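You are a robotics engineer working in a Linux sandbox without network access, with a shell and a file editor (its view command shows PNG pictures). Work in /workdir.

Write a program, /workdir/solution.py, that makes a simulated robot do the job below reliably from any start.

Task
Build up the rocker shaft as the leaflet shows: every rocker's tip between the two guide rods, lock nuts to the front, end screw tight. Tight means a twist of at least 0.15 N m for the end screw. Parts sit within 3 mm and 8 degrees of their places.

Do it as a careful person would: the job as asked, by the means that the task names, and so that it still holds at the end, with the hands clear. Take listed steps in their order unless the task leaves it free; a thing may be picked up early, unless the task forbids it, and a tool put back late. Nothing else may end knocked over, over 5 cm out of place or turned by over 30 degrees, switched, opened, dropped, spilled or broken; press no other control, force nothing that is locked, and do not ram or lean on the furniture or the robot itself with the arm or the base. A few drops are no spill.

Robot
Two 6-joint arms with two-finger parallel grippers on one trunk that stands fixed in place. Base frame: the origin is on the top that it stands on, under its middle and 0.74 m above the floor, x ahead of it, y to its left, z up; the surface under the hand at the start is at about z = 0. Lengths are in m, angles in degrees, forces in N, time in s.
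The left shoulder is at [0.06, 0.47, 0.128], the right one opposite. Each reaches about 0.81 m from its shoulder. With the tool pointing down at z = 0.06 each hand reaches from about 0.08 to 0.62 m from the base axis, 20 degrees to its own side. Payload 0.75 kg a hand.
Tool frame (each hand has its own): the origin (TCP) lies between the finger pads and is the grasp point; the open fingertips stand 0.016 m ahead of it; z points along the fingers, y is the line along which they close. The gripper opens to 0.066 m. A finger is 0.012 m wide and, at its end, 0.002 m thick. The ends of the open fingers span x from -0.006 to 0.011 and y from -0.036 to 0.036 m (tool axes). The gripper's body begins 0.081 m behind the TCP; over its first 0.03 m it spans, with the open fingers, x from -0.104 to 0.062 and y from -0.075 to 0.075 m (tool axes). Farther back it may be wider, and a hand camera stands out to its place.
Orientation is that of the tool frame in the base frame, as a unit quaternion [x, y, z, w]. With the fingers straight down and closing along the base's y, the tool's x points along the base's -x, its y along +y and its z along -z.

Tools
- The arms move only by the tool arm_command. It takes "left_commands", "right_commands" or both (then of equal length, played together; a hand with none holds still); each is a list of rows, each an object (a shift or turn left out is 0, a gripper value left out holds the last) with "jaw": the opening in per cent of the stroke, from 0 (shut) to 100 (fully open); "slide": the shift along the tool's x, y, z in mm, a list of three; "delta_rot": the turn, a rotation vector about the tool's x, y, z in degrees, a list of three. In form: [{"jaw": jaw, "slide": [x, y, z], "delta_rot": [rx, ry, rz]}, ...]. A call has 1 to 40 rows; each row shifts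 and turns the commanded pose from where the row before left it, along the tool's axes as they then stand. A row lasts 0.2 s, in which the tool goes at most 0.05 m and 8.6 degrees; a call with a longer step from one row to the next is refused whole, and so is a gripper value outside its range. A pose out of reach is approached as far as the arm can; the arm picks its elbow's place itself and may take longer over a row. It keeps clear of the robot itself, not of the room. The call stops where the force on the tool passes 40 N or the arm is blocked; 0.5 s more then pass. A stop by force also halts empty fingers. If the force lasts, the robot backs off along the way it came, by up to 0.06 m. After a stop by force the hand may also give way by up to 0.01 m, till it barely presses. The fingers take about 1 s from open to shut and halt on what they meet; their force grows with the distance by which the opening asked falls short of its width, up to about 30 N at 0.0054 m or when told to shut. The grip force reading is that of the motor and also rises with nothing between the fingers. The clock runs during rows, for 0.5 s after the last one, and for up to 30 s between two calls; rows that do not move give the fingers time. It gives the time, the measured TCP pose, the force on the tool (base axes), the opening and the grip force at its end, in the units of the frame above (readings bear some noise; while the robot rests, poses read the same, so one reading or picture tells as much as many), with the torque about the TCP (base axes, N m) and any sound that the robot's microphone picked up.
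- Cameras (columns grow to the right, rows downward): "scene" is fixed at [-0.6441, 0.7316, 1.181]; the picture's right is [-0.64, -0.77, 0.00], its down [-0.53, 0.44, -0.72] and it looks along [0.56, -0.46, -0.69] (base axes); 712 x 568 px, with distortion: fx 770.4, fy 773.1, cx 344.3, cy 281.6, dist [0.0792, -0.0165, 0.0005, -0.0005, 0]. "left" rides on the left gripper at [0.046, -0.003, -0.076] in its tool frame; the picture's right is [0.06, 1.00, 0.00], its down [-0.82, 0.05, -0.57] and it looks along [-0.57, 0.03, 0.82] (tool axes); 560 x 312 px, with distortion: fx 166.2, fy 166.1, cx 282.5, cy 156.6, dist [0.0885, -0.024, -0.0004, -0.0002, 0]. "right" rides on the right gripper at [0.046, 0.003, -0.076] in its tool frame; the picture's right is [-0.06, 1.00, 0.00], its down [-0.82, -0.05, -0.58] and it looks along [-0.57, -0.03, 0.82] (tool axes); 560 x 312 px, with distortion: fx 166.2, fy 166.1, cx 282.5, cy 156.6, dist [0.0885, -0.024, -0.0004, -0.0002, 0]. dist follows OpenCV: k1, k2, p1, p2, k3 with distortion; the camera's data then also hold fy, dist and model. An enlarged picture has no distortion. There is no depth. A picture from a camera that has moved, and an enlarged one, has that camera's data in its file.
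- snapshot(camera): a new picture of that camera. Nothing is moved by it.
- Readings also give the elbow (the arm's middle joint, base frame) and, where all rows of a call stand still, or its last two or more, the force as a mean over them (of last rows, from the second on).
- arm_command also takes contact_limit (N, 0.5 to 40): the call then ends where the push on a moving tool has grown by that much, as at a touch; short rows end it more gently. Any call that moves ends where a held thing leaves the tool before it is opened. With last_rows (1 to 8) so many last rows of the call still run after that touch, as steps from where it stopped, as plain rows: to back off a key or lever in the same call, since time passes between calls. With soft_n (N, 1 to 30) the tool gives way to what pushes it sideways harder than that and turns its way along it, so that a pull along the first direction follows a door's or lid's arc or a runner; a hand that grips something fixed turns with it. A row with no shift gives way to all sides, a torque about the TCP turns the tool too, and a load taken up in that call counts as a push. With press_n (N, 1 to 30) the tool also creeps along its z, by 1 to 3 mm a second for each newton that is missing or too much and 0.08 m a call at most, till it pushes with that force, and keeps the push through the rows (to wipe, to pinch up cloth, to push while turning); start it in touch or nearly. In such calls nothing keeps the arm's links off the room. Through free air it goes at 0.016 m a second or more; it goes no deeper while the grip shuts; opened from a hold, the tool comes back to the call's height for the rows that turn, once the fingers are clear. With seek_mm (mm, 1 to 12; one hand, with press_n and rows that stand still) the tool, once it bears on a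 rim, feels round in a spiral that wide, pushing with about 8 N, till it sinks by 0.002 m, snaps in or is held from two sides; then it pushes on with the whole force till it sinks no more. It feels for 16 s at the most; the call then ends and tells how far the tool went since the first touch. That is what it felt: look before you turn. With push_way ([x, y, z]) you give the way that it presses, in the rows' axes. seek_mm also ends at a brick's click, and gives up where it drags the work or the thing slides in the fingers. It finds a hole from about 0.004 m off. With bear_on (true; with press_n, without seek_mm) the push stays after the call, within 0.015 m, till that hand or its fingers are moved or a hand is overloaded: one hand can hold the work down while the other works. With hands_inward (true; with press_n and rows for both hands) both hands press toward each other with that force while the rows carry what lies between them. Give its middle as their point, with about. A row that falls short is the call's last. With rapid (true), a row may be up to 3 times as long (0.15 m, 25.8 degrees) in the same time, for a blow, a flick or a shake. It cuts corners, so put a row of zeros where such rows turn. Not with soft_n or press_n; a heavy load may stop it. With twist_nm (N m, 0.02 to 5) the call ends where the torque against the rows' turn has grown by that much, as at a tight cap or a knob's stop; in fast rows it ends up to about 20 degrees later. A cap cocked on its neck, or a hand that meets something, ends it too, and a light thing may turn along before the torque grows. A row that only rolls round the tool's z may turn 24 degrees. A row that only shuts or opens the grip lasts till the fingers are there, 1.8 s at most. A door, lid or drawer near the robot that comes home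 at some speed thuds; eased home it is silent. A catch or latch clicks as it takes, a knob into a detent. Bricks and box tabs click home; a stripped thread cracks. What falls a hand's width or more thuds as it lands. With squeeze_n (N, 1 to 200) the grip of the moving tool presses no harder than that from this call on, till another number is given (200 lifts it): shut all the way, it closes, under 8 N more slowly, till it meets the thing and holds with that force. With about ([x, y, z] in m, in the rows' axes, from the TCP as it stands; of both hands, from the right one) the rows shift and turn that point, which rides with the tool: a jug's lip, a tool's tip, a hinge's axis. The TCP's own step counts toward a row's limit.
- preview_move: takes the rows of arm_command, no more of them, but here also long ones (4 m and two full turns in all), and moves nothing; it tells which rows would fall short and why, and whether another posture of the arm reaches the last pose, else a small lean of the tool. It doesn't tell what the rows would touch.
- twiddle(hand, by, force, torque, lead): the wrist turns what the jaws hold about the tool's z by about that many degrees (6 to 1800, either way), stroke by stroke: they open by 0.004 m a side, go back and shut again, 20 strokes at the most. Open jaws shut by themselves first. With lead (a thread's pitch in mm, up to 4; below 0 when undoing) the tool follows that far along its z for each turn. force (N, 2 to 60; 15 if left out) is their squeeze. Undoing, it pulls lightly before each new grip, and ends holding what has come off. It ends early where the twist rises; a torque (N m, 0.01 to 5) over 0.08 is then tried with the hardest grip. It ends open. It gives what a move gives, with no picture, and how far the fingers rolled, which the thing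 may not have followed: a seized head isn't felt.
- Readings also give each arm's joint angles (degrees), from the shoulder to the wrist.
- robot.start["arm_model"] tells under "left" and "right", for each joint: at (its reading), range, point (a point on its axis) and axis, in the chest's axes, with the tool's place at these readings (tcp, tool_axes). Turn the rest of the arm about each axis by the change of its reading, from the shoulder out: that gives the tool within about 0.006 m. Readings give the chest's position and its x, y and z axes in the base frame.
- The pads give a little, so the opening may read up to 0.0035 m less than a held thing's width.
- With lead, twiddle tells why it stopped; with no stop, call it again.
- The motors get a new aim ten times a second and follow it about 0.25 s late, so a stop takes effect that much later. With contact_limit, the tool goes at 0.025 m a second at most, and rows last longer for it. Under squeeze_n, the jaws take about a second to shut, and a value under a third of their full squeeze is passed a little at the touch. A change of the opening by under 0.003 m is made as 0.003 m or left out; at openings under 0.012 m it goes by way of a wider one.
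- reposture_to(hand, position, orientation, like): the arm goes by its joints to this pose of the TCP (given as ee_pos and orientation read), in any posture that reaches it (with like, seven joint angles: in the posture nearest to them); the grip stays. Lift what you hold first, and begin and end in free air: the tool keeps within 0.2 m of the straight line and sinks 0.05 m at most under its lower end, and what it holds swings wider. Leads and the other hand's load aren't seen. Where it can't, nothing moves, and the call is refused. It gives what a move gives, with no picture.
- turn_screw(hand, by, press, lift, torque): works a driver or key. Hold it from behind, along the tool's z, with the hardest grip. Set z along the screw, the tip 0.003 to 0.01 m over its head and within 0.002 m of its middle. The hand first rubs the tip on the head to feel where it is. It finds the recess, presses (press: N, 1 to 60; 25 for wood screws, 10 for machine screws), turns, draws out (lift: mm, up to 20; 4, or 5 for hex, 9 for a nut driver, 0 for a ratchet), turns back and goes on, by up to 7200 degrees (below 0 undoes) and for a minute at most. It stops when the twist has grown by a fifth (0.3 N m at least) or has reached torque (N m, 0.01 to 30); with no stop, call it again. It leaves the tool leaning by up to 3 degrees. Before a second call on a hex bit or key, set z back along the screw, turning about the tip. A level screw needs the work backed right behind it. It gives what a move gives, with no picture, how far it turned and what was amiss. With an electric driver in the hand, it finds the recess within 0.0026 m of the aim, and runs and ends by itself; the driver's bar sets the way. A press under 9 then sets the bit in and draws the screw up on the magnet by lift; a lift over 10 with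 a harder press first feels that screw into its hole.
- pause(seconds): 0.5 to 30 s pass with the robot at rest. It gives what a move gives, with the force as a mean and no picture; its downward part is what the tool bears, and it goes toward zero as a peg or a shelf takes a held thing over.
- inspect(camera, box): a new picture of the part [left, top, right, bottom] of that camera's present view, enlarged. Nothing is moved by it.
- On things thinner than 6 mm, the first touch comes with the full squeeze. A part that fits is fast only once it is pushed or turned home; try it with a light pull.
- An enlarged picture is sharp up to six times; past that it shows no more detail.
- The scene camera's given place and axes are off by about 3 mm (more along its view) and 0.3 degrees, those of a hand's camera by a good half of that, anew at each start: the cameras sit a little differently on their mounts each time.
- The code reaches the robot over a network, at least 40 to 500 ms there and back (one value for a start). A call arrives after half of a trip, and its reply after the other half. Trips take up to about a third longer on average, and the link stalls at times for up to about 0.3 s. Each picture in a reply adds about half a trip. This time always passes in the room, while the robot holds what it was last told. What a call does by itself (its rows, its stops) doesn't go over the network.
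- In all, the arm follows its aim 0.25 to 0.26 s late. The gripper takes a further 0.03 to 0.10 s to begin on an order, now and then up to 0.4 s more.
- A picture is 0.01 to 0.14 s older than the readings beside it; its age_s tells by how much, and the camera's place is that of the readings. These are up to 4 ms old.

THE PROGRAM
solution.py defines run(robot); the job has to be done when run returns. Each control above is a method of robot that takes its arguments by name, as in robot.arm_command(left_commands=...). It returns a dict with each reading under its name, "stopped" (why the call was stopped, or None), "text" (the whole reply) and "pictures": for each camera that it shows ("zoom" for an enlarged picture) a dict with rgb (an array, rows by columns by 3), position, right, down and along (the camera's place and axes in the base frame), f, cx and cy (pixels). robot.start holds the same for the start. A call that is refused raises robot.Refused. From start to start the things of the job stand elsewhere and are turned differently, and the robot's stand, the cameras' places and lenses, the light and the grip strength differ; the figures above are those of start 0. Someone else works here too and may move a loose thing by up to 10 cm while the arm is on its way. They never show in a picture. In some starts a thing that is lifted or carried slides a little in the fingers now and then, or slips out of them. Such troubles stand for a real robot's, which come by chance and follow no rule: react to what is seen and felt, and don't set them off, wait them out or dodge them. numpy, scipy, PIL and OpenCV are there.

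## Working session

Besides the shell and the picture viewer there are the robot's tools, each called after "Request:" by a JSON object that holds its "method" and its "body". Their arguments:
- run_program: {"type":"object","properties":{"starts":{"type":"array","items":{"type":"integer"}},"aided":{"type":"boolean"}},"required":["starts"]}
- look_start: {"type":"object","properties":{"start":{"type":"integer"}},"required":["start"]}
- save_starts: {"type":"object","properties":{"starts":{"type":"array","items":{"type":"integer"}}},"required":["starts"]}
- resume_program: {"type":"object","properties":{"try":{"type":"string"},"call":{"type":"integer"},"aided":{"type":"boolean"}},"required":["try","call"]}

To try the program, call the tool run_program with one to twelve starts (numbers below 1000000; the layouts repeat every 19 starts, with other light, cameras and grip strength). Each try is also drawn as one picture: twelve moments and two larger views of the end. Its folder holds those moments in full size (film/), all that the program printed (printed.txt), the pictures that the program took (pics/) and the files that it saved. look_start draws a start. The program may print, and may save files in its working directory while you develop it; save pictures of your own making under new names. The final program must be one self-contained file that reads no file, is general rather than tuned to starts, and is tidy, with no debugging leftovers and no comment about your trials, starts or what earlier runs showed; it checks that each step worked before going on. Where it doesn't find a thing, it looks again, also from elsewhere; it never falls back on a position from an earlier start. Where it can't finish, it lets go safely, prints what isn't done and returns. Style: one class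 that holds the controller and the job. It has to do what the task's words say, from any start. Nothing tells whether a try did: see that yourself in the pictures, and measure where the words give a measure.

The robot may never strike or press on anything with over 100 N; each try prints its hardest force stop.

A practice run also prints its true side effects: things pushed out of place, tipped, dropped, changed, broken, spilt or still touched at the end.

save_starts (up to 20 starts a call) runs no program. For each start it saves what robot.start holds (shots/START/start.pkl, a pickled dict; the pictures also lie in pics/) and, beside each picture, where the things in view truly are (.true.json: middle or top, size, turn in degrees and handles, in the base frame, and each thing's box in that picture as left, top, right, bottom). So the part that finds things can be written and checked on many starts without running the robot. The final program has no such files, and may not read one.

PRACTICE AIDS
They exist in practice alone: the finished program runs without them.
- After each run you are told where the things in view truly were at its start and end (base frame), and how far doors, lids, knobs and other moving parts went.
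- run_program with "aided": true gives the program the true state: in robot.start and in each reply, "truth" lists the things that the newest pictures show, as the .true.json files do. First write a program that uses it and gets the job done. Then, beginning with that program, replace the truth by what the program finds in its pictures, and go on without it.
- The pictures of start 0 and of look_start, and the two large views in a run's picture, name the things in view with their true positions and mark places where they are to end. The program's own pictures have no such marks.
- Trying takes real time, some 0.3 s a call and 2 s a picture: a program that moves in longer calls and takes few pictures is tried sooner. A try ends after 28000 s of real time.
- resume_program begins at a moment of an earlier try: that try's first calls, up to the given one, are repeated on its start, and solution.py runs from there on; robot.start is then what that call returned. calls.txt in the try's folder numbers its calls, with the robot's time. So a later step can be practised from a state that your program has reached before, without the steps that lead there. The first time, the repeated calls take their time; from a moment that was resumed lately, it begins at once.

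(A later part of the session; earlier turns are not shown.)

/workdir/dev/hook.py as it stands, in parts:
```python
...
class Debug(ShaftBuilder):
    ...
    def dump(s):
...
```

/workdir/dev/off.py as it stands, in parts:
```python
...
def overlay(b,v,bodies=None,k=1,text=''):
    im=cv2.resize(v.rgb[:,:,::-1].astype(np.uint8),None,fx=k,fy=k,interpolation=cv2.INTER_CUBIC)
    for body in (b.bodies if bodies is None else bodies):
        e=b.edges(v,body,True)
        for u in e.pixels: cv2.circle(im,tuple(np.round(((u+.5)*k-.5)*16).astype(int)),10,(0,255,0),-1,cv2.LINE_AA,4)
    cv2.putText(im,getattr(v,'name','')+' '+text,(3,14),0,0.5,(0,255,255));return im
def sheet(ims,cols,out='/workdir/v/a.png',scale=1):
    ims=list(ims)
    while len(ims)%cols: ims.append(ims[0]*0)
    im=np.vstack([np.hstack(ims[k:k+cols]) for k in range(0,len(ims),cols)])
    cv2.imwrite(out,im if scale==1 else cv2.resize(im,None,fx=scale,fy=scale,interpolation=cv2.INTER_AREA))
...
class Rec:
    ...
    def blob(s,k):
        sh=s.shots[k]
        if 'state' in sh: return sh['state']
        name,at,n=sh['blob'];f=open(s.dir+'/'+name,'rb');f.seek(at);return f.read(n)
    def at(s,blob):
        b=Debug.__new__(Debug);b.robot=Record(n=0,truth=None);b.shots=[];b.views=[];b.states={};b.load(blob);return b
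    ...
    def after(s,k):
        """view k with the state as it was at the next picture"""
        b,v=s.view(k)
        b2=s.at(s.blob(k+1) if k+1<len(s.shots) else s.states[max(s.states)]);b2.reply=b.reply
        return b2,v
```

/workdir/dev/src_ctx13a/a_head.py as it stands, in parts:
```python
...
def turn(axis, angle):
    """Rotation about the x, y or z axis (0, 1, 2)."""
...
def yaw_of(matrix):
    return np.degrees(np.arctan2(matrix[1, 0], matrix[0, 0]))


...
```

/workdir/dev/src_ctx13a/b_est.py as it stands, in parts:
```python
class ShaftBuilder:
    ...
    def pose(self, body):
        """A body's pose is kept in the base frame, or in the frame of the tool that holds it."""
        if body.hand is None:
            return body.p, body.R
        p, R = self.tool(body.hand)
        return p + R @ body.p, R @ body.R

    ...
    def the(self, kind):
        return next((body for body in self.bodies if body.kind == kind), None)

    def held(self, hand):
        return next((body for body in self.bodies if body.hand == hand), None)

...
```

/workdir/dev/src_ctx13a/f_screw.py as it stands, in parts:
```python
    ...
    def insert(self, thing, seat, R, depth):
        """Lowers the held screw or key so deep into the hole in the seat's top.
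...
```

```bash
cd /workdir/dev; tail -c +29001 src/e_hand.py; cat hook.py
```

```text
# ---- debug build only ----
import pickle, sys, time, traceback, zlib, base64
np.set_printoptions(suppress=True, linewidth=220, precision=2)


class Counter:
    def __init__(s, robot):
        s._robot = robot; s.start = robot.start; s.Refused = robot.Refused; s.n = 0; s.truth = robot.start.get('truth'); s.calls = []; s.moves = []; s.zooms = 0
    def __getattr__(s, name):
        def call(**kw):
            r = getattr(s._robot, name)(**kw); s.n += 1; s.zooms += name == 'inspect'
            s.calls.append((s.n, name, kw, {k: v for k, v in r.items() if k not in ('pictures', 'truth')}))
            if r.get('truth'): s.truth = r['truth']
            extra = [l for l in r['text'].split('\n') if l.strip() and not l.startswith(('left_', 'right_', 'chest', 'time_s', 'left joints', 'right joints'))]
            if name not in ('inspect', 'snapshot') and (r.get('stopped') or extra) and s.loud: print(f'   [{s.n} {name}]', r.get('stopped') or '', ' | '.join(extra)[:400])
            return r
        return call
    loud = True


class Debug(ShaftBuilder):
    def __init__(s, robot):
        super().__init__(Counter(robot)); s.shots = []; s.views = []; s.states = {}
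    def log(s, *a):
        print(f"[{s.robot.n} t={s.reply['time_s']:.0f} v{len(s.views)}]", *a)
    def dump(s):
        d = {k: v for k, v in s.__dict__.items() if k not in ('robot', 'shots', 'views', 'states')}
        d['reply'] = {k: v for k, v in s.reply.items() if k not in ('pictures', 'truth')}
        class P(pickle.Pickler):
            def persistent_id(_, o):
                for k, f in SHAPES.items():
                    if o is f: return k
                if isinstance(o, np.ndarray) and o.ndim == 3 and o.dtype == np.uint8: return 'rgb'
        import io; f = io.BytesIO(); P(f).dump(d); return zlib.compress(f.getvalue())
    def load(s, blob):
        import io
        class U(pickle.Unpickler):
            def persistent_load(_, k): return np.zeros((312, 560, 3), np.uint8) if k == 'rgb' else SHAPES[k]
        s.__dict__.update(U(io.BytesIO(zlib.decompress(blob))).load()); s.__dict__.setdefault('fallen', set())
        for x in s.bodies: x.__dict__.setdefault('lies', None); x.__dict__.setdefault('toppled', False)
    def mark(s, tag=''):
        s.states[s.robot.n] = s.dump(); s.log('MARK', tag)
    def new_view(s, hand, picture):
        f = sys._getframe(1); names = []
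        while f and len(names) < 2:
            if f.f_code.co_name not in ('photograph', 'look_at', 'new_view'): names.append(f.f_code.co_name)
            f = f.f_back
        blob = s.dump(); name = 'states%d.bin' % (len(s.shots) // 100)
        with open(name, 'ab') as f: at = f.tell(); f.write(blob)
        s.shots.append(dict(n=s.robot.n, hand=hand, blob=(name, at, len(blob)), where='<'.join(names), truth=s.robot.truth,
                            picture={**picture, 'rgb': None}, zoom=s.robot.zooms - 1))
        v = super().new_view(hand, picture); s.views.append(None); return v
    def stat(s, hand):
        r = s.reply; return f"F={r[hand + '_ft_force']} T={r[hand + '_torque']} w={r[hand + '_gripper_width'] * 1000:.1f} g={r[hand + '_gripper_force']}"
    def err(s, hand, aim): return s.pose_error(hand, aim) / aim.weights
    def settle(s, hand, aim, *a, **k):
        n, e0 = s.robot.n, s.err(hand, aim); super().settle(hand, aim, *a, **k)
        if s.verbose and s.robot.n > n: s.log(' settle', e0, '->', s.err(hand, aim), s.robot.n - n, 'moves')
    def slide(s, hand, aim, *a, **k):
        super().slide(hand, aim, *a, **k)
        if s.verbose: s.log(' slide', aim.p, 'err', s.err(hand, aim), s.stat(hand))
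    def set_jaws(s, hand, opening, **k):
        super().set_jaws(hand, opening, **k)
        if s.verbose: s.log(' jaws', opening, s.stat(hand))
    def track(s, view, bodies=None):
        found, gone = super().track(view, bodies)
        if s.verbose and bodies:
            for x in bodies:
                if x.kind != 'jig' and not (x.mounted and x.state is s.jig.state):
                    p, R = s.pose(x)
                    s.log(' track', x.kind, 'GONE' if any(x is g for g in gone) else 'ok' if any(x is g for g in found) else 'unseen', 'p', p, 'axis', np.degrees(R[:2, 2]), 'yaw %.1f' % yaw_of(R), 'agree %.2f' % s.agreement(view, x), 'inhand' * (x.hand is not None), x.p if x.hand else '', 'jig', s.jig.p[:2])
        return found, gone
    def approach(s, plan):
        part = plan.part
        s.log('PICK' if plan.grip.width else 'RAKE %s' % plan.way, part.kind, part.p[:2], 'yaw %.0f' % yaw_of(part.R), plan.hand, 'cost %.1f' % plan.cost, plan.opening, 'lean %.0f head %.0f' % (np.degrees(np.arcsin(plan.grip.R[2, 0])), yaw_of(plan.grip.R)), plan.q)
        return super().approach(plan)
    def persist(s, step, *a):
        s.mark(step.__name__ + ' ' + ' '.join(map(str, a))); return super().persist(step, *a)
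    def recover(s):
        s.log('MISHAP', sys.exc_info()[1], [f.name for f in traceback.extract_tb(sys.exc_info()[2])][1:]); return super().recover()
    def lose(s, body):
        s.log('LOSE', body.kind, s.pose(body)[0]); return super().lose(body)
    def keep(s, body, *a):
        s.log('NEW', body.kind, body.p, round(yaw_of(body.R)), 'LYING %.0f' % np.degrees(np.arccos(body.R[2, 2])) if body.lies else ''); return super().keep(body, *a)
    def upside_down(s, view, part):
        r = super().upside_down(view, part); s.log('FACE', part.kind, 'upside down' if r else r); return r
    def let_go(s, part, opening):
        if part.toppled: s.log('LAND', part.kind, s.pose(part)[0], 'z axis', s.pose(part)[1][:, 2], 'tool lean %.0f' % lean_of(s.tool(part.hand)[1]))
        return super().let_go(part, opening)
    def reach_under(s, lift):
        s.log('LIFT', lift); return super().reach_under(lift)
    def match(s, *a, **k):
        r = super().match(*a, **k); s.score = r[0]; return r
    def roll(s, hand, angle):
        ok = super().roll(hand, angle)
        if abs(angle) == 12: s.log(' roll J6 %.1f twist %.2f w %.1f' % (s.joints(hand)[5], s.twist(hand), s.opening(hand)))
        return ok
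    def gauge_screw(s, screw, hand):
        super().gauge_screw(screw, hand); s.log('GAUGE z %.2f yaw %.1f' % (screw.p[2], yaw_of(screw.R) % 60), s.true('end screw'))
    def put_down(s, part):
        s.log('PUT DOWN'); return super().put_down(part)
    def glide(s, hand, way, *a, **k):
        q0 = s.joints(hand); ok = super().glide(hand, way, *a, **k); q = s.joints(hand)
        s.robot.moves.append((hand, s.arms[hand].command, q, way[-1], (way[-2] if len(way) > 1 else q0), ok, any(x.hand == hand for x in s.bodies), sys._getframe(1).f_code.co_name)); return ok
    def nudge(s, hand, aim, learn=True):
        super().nudge(hand, aim, learn)
        if s.verbose and sys._getframe(1).f_code.co_name != 'settle': s.log(' nudge z %.1f' % (aim.p + aim.R @ aim.point)[2], 'err', s.err(hand, aim), s.stat(hand))
    verbose = True
    def scene(s, name, point, half=60):
        if 'scam' not in s.__dict__: s.scam = {k: v for k, v in (s.robot.start.get('pictures', {}).get('scene') or s.robot.snapshot(camera='scene')['pictures']['scene']).items() if k != 'rgb'}
        c = s.scam; v = np.array([c['right'], c['down'], c['along']]) @ (np.array(point) / 1000 - c['position'])
        u = v[:2] / v[2] * c['f'] + [c['cx'], c['cy']]
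        p = s.robot.inspect(camera='scene', box=[int(x) for x in (u[0] - half, u[1] - half * .8, u[0] + half, u[1] + half * .8)])['pictures']['zoom']
        cv2.imwrite(name + '.png', p['rgb'][:, :, ::-1])
    def true(s, *names):
        return [(t['name'][-5:], (np.array(t['centre']) * 1000).tolist(), t['yaw'], t['tilt']) for t in s.robot.truth or [] if t['name'] in names]
    def save(s):
        s.states[s.robot.n] = s.dump()
        pickle.dump(dict(shots=s.shots, states=s.states, calls=s.robot.calls, moves=s.robot.moves, start={k: v for k, v in s.robot.start.items() if k != 'pictures'}), open('rec.pkl', 'wb'))


def run(robot):
    if 'RESUME' in globals():
        b = Debug.__new__(Debug); b.robot = Counter(robot); b.shots = []; b.views = []; b.states = {}
        b.load(base64.b85decode(RESUME[1])); b.robot.n = RESUME[0]; b.__dict__.pop('verbose', 0)
    else:
        b = Debug(robot)
    try:
        main(b)
    except Exception:
        traceback.print_exc(file=sys.stdout)
    b.save()
    print('\n' * 1500)
```

```bash
cd /workdir/dev; cat > keyerr.py <<'E'
from off import *
import os
for d in sorted(glob.glob('/workdir/runs/'+sys.argv[1]+'*')):
    if not os.path.exists(d+'/rec.pkl'): continue
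    r=Rec(os.path.basename(d)); out=[]
    jt=None
    for k,sh in enumerate(r.shots):
        for t in sh['truth'] or []:
            if t['name']=='end screw' and t['centre'][2]>0.25: jt=np.array(t['centre'])*1000
        if 'see_held' not in sh['where']: continue
        t=[x for x in sh['truth'] or [] if x['name']=='hex key']
        if not t or k+1>=len(r.shots): continue
        b=r.at(r.blob(k+1)); b.reply=r.at(r.blob(k)).reply
        key=b.the('key')
        if not key or not key.hand or jt is None: continue
        p,R=b.pose(key); c=p+42*R[:,2]; tc=np.array(t[0]['centre'])*1000+(b.jig.p-jt)*[1,1,0]
        e=(c-tc)@turn(2,yaw_of(R))
        out.append('v%d z%.0f e(%.0f %.0f %.0f) t%d/%.0f'%(k,p[2],*e,t[0]['tilt'],np.degrees(np.arccos(R[2,2]))))
    print(os.path.basename(d),key.hand if out and key else '',' | '.join(out))
E
python3 keyerr.py 042; python3 keyerr.py 040
```

```text
042_start112 None v201 z46 e(-2 1 -0) t0/1 | v202 z289 e(0 0 -0) t1/1 | v211 z287 e(0 -0 -0) t1/2 | v213 z52 e(-0 -1 -0) t2/0
042_start113 None v233 z44 e(-2 1 -0) t1/2 | v234 z286 e(-0 -1 -1) t2/1 | v243 z287 e(1 -0 -1) t1/1 | v245 z53 e(-1 1 -1) t1/0
042_start114 None v216 z45 e(-0 -3 -1) t0/1 | v217 z289 e(-1 0 -1) t1/0 | v226 z286 e(1 -1 -1) t3/3 | v228 z52 e(1 -2 -1) t1/0
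042_start115 None v203 z47 e(-5 1 -0) t1/1 | v204 z288 e(-3 0 0) t1/1 | v217 z286 e(1 -0 -1) t2/2 | v219 z52 e(1 -1 -0) t1/0
042_start116 None v213 z44 e(1 -3 -1) t1/1 | v214 z286 e(-1 0 -1) t1/1 | v223 z287 e(1 0 -0) t1/0 | v225 z54 e(3 -2 0) t1/1
042_start117 None v220 z46 e(0 -2 -0) t1/1 | v221 z290 e(2 3 1) t4/1 | v225 z268 e(6 1 2) t6/2 | v226 z290 e(6 2 2) t6/1
042_start118 None v197 z38 e(3 -2 2) t1/1 | v198 z289 e(1 -2 2) t2/1 | v202 z274 e(2 -1 5) t3/1 | v203 z290 e(2 -1 4) t3/1 | v207 z274 e(1 -0 5) t3/1 | v208 z291 e(1 -1 4) t2/2 | v212 z275 e(0 -0 1) t0/1 | v213 z290 e(1 -1 0) t0/1 | v223 z285 e(-1 -1 -1) t0/0 | v225 z52 e(-1 -3 1) t0/1
042_start119 None v192 z46 e(-3 3 -0) t1/1 | v193 z288 e(-2 6 0) t8/1 | v197 z272 e(-6 -4 0) t10/2 | v198 z289 e(-5 -4 -0) t10/2 | v210 z40 e(1 3 -4) t90/86 | v212 z52 e(-1 -0 -3) t5/0 | v221 z45 e(-0 -0 -0) t0/1 | v222 z289 e(1 -0 -1) t1/1 | v235 z287 e(1 -1 0) t0/0 | v237 z54 e(-1 -1 -0) t0/1
042_start120 None v204 z46 e(-2 -3 -0) t0/1 | v205 z290 e(-1 -1 -1) t1/0 | v218 z286 e(-1 0 -1) t3/2 | v220 z51 e(1 2 -1) t1/0
042_start121 None v191 z46 e(0 -0 -0) t0/1 | v192 z286 e(1 0 -1) t1/0 | v201 z286 e(-1 0 -0) t2/1 | v203 z54 e(1 -0 -0) t1/1
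042_start122 None v196 z46 e(-3 2 0) t0/0 | v197 z290 e(-1 1 0) t0/1 | v208 z285 e(-1 -1 -2) t1/1 | v210 z53 e(-2 1 -1) t1/0
042_start123 None v177 z45 e(-2 -2 -1) t0/1 | v178 z289 e(-1 1 -0) t1/0 | v191 z287 e(-1 0 1) t0/1 | v193 z52 e(-2 -1 0) t1/1
040_start100  
040_start101 None v187 z45 e(3 5 -0) t0/1 | v188 z291 e(-1 -1 -0) t1/0 | v200 z285 e(2 0 0) t1/1 | v202 z53 e(5 6 -1) t0/0
040_start102 None v191 z45 e(-0 0 -1) t0/1 | v192 z287 e(1 0 0) t1/1 | v200 z287 e(-1 -0 -1) t1/1 | v202 z55 e(-1 0 -0) t1/1
040_start103 None v225 z44 e(-2 1 0) t0/0 | v226 z292 e(-2 3 -0) t3/1 | v236 z284 e(-1 -1 -2) t1/1 | v238 z53 e(-1 2 -1) t3/1
040_start104 None v208 z49 e(-2 -2 -1) t1/1 | v209 z296 e(0 -0 4) t1/0 | v213 z271 e(5 -0 -4) t7/1 | v214 z291 e(7 0 -4) t7/2 | v217 z263 e(3 -1 -3) t9/4 | v218 z291 e(2 -0 -3) t9/4 | v221 z267 e(2 -0 -3) t2/2 | v222 z291 e(1 -0 -3) t2/2 | v225 z272 e(-2 -0 -3) t3/3 | v226 z289 e(-2 -0 -1) t1/1 | v240 z285 e(-0 0 -1) t3/2 | v242 z56 e(-2 -0 -0) t1/0
040_start105 None v192 z46 e(-4 3 -0) t0/0 | v193 z291 e(-1 0 -0) t1/0 | v203 z286 e(1 -0 -1) t0/0 | v205 z52 e(-0 1 -1) t0/0
040_start106 None v202 z45 e(-4 -3 -1) t1/1 | v203 z288 e(-4 -2 1) t1/0 | v215 z287 e(0 2 1) t4/2 | v217 z53 e(-1 3 -3) t1/0
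040_start107 None v208 z46 e(3 3 -0) t0/1 | v209 z288 e(2 1 0) t1/0 | v220 z283 e(-0 1 -2) t0/2 | v222 z54 e(1 3 -1) t2/0
040_start108 None v232 z44 e(1 -1 -1) t0/1 | v233 z293 e(-0 -0 -0) t1/0 | v253 z284 e(1 -1 -1) t1/1 | v255 z53 e(1 3 -1) t0/1
040_start109 None v211 z46 e(-2 -4 -1) t0/1 | v212 z287 e(0 -1 -2) t1/1 | v223 z285 e(-1 -0 -1) t1/0 | v225 z54 e(1 4 -0) t1/1
040_start110 left v188 z45 e(0 -3 -0) t0/1 | v189 z290 e(1 1 -1) t1/0 | v210 z44 e(-0 2 -2) t90/89 | v240 z41 e(-0 2 -5) t90/88 | v249 z40 e(-0 3 -5) t90/87 | v258 z42 e(-1 2 -5) t90/88 | v267 z41 e(-1 2 -4) t90/87
040_start111 None v207 z45 e(-1 -2 -0) t1/1 | v208 z288 e(-1 1 -0) t1/1 | v218 z285 e(-2 0 -1) t0/1 | v220 z52 e(-2 -3 -2) t1/1
```

```bash
cd /workdir/dev; cat > /tmp/t.py <<'E'
import sys; sys.path.insert(0,'/workdir/dev')
from off import *
ims=[]
for run,k in (('042_start117',221),('042_start119',193),('040_start104',209),('042_start118',198),('042_start112',202),('042_start115',204)):
    r=Rec(run); b,v=r.after(k)
    im=overlay(b,v,[b.the('key')],2.2,run)
    ims.append(im[:,380:860])
sheet(ims,3,scale=1)
E
python3 /tmp/t.py
```

```text
(no output)
```

View /workdir/v/a.png

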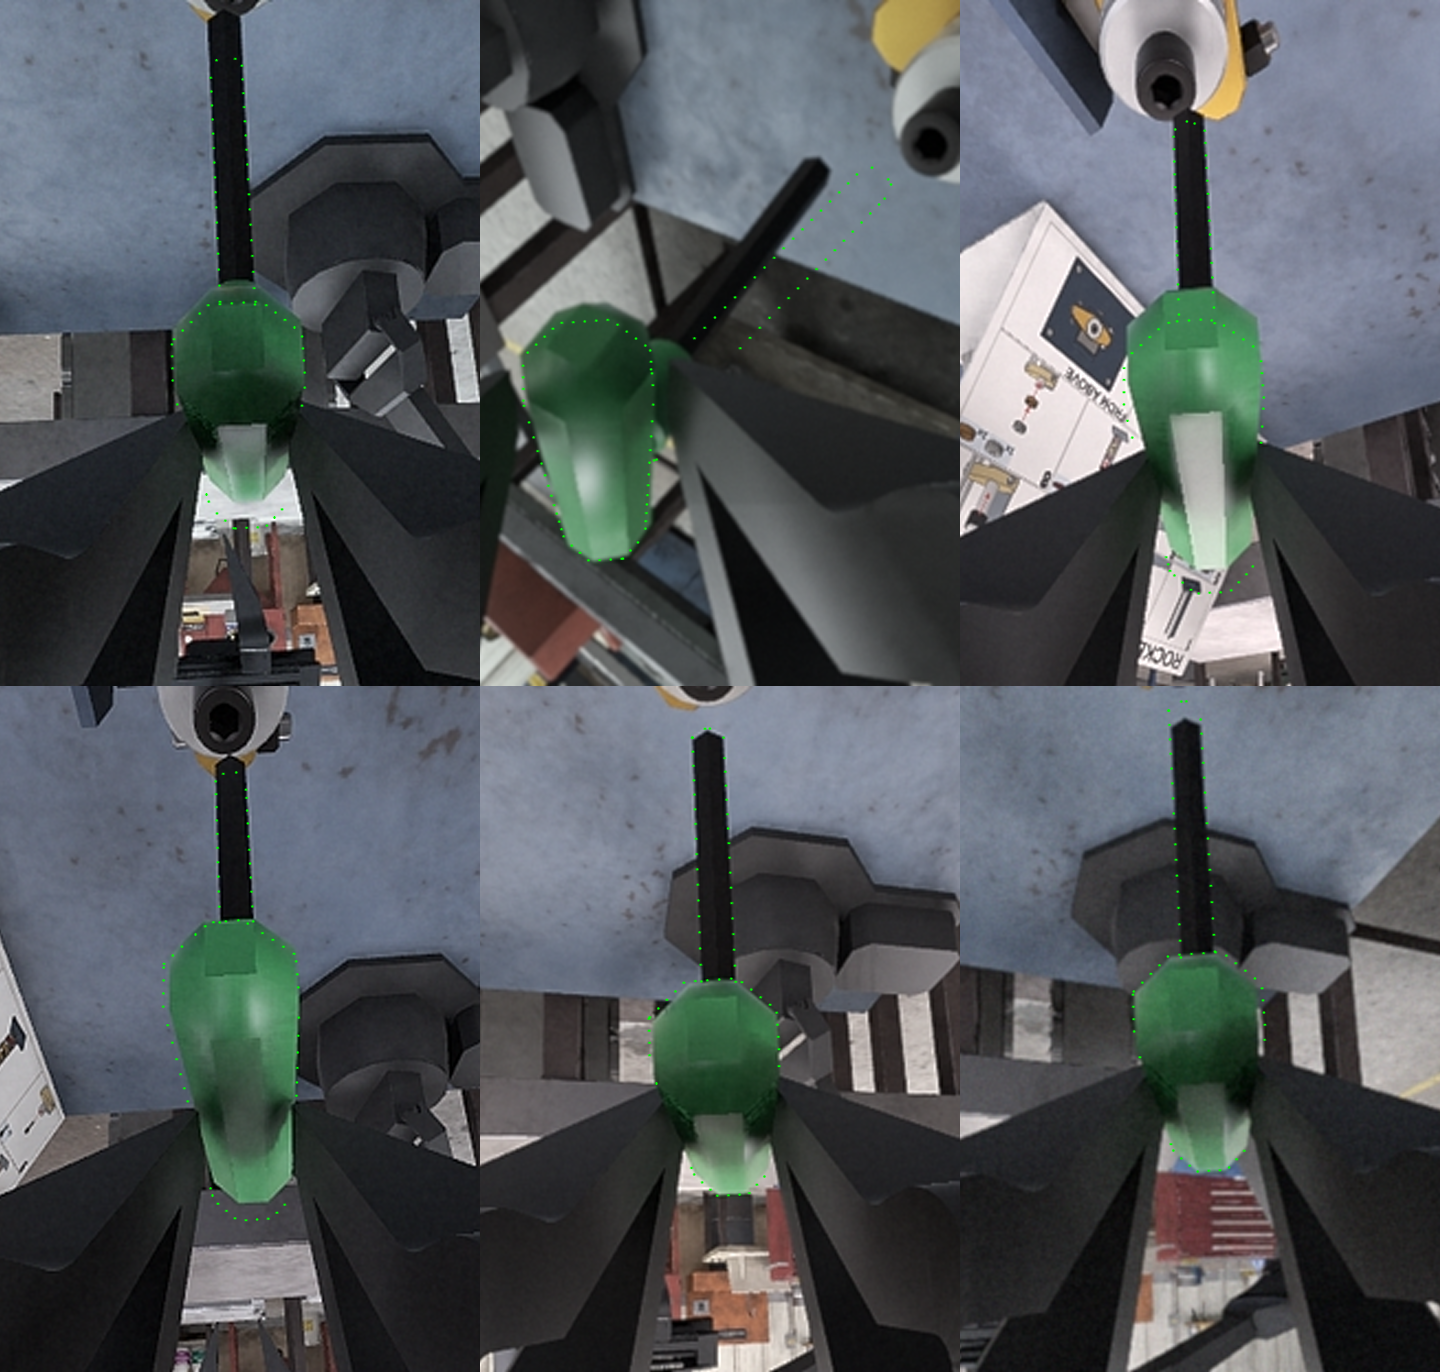

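```bash
cd /workdir/dev; cat > keyset.py <<'E'
# collect see_held pictures of key and screw with truth
from off import *
import os
data=[]
for d in sorted(glob.glob('/workdir/runs/04*')+glob.glob('/workdir/runs/03[5-9]*')):
    if not os.path.exists(d+'/rec.pkl'): continue
    try: r=Rec(os.path.basename(d))
    except Exception as e: print(d,e); continue
    jt=None
    for k,sh in enumerate(r.shots):
        for t in sh['truth'] or []:
            if t['name']=='shaft end cap' and t['centre'][2]>0.25: jt=np.array(t['centre'])*1000
        if 'see_held' not in sh['where'] or jt is None: continue
        b=r.at(r.blob(k)); h=b.held(sh['hand'])
        if not h or h.kind not in('key','screw'): continue
        t=[x for x in sh['truth'] or [] if x['name']==dict(key='hex key',screw='end screw')[h.kind]]
        if t: data.append((os.path.basename(d),k,h.kind,t[0],jt))
pickle.dump(data,open('keyset.pkl','wb')); print(len(data))
E
python3 keyset.py; cat ed.py; cat mk.sh
```

```text
417
def sub(path, old, new, count=1):
    path = '/workdir/dev/' + path
    s = open(path).read()
    assert s.count(old) >= 1, (path, old)
    if count == 1: assert s.count(old) == 1, (path, old, s.count(old))
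    open(path, 'w').write(s.replace(old, new))
def between(path, start, end, new):
    path = '/workdir/dev/' + path
    s = open(path).read()
    assert s.count(start) == 1, (path, start, s.count(start))
    a = s.index(start); b = s.index(end, a + len(start)) if end else len(s)
    open(path, 'w').write(s[:a] + new + s[b:])
#!/bin/bash
# mk.sh EXPERIMENT.py -> debug build ; mk.sh (no arg) -> final build
cd /workdir
if [ -z "$1" ]; then cat dev/src/*.py > solution.py; else cat dev/src/*.py dev/hook.py "$@" > solution.py; fi
python3 -c "import ast;ast.parse(open('solution.py').read())" && echo built
```

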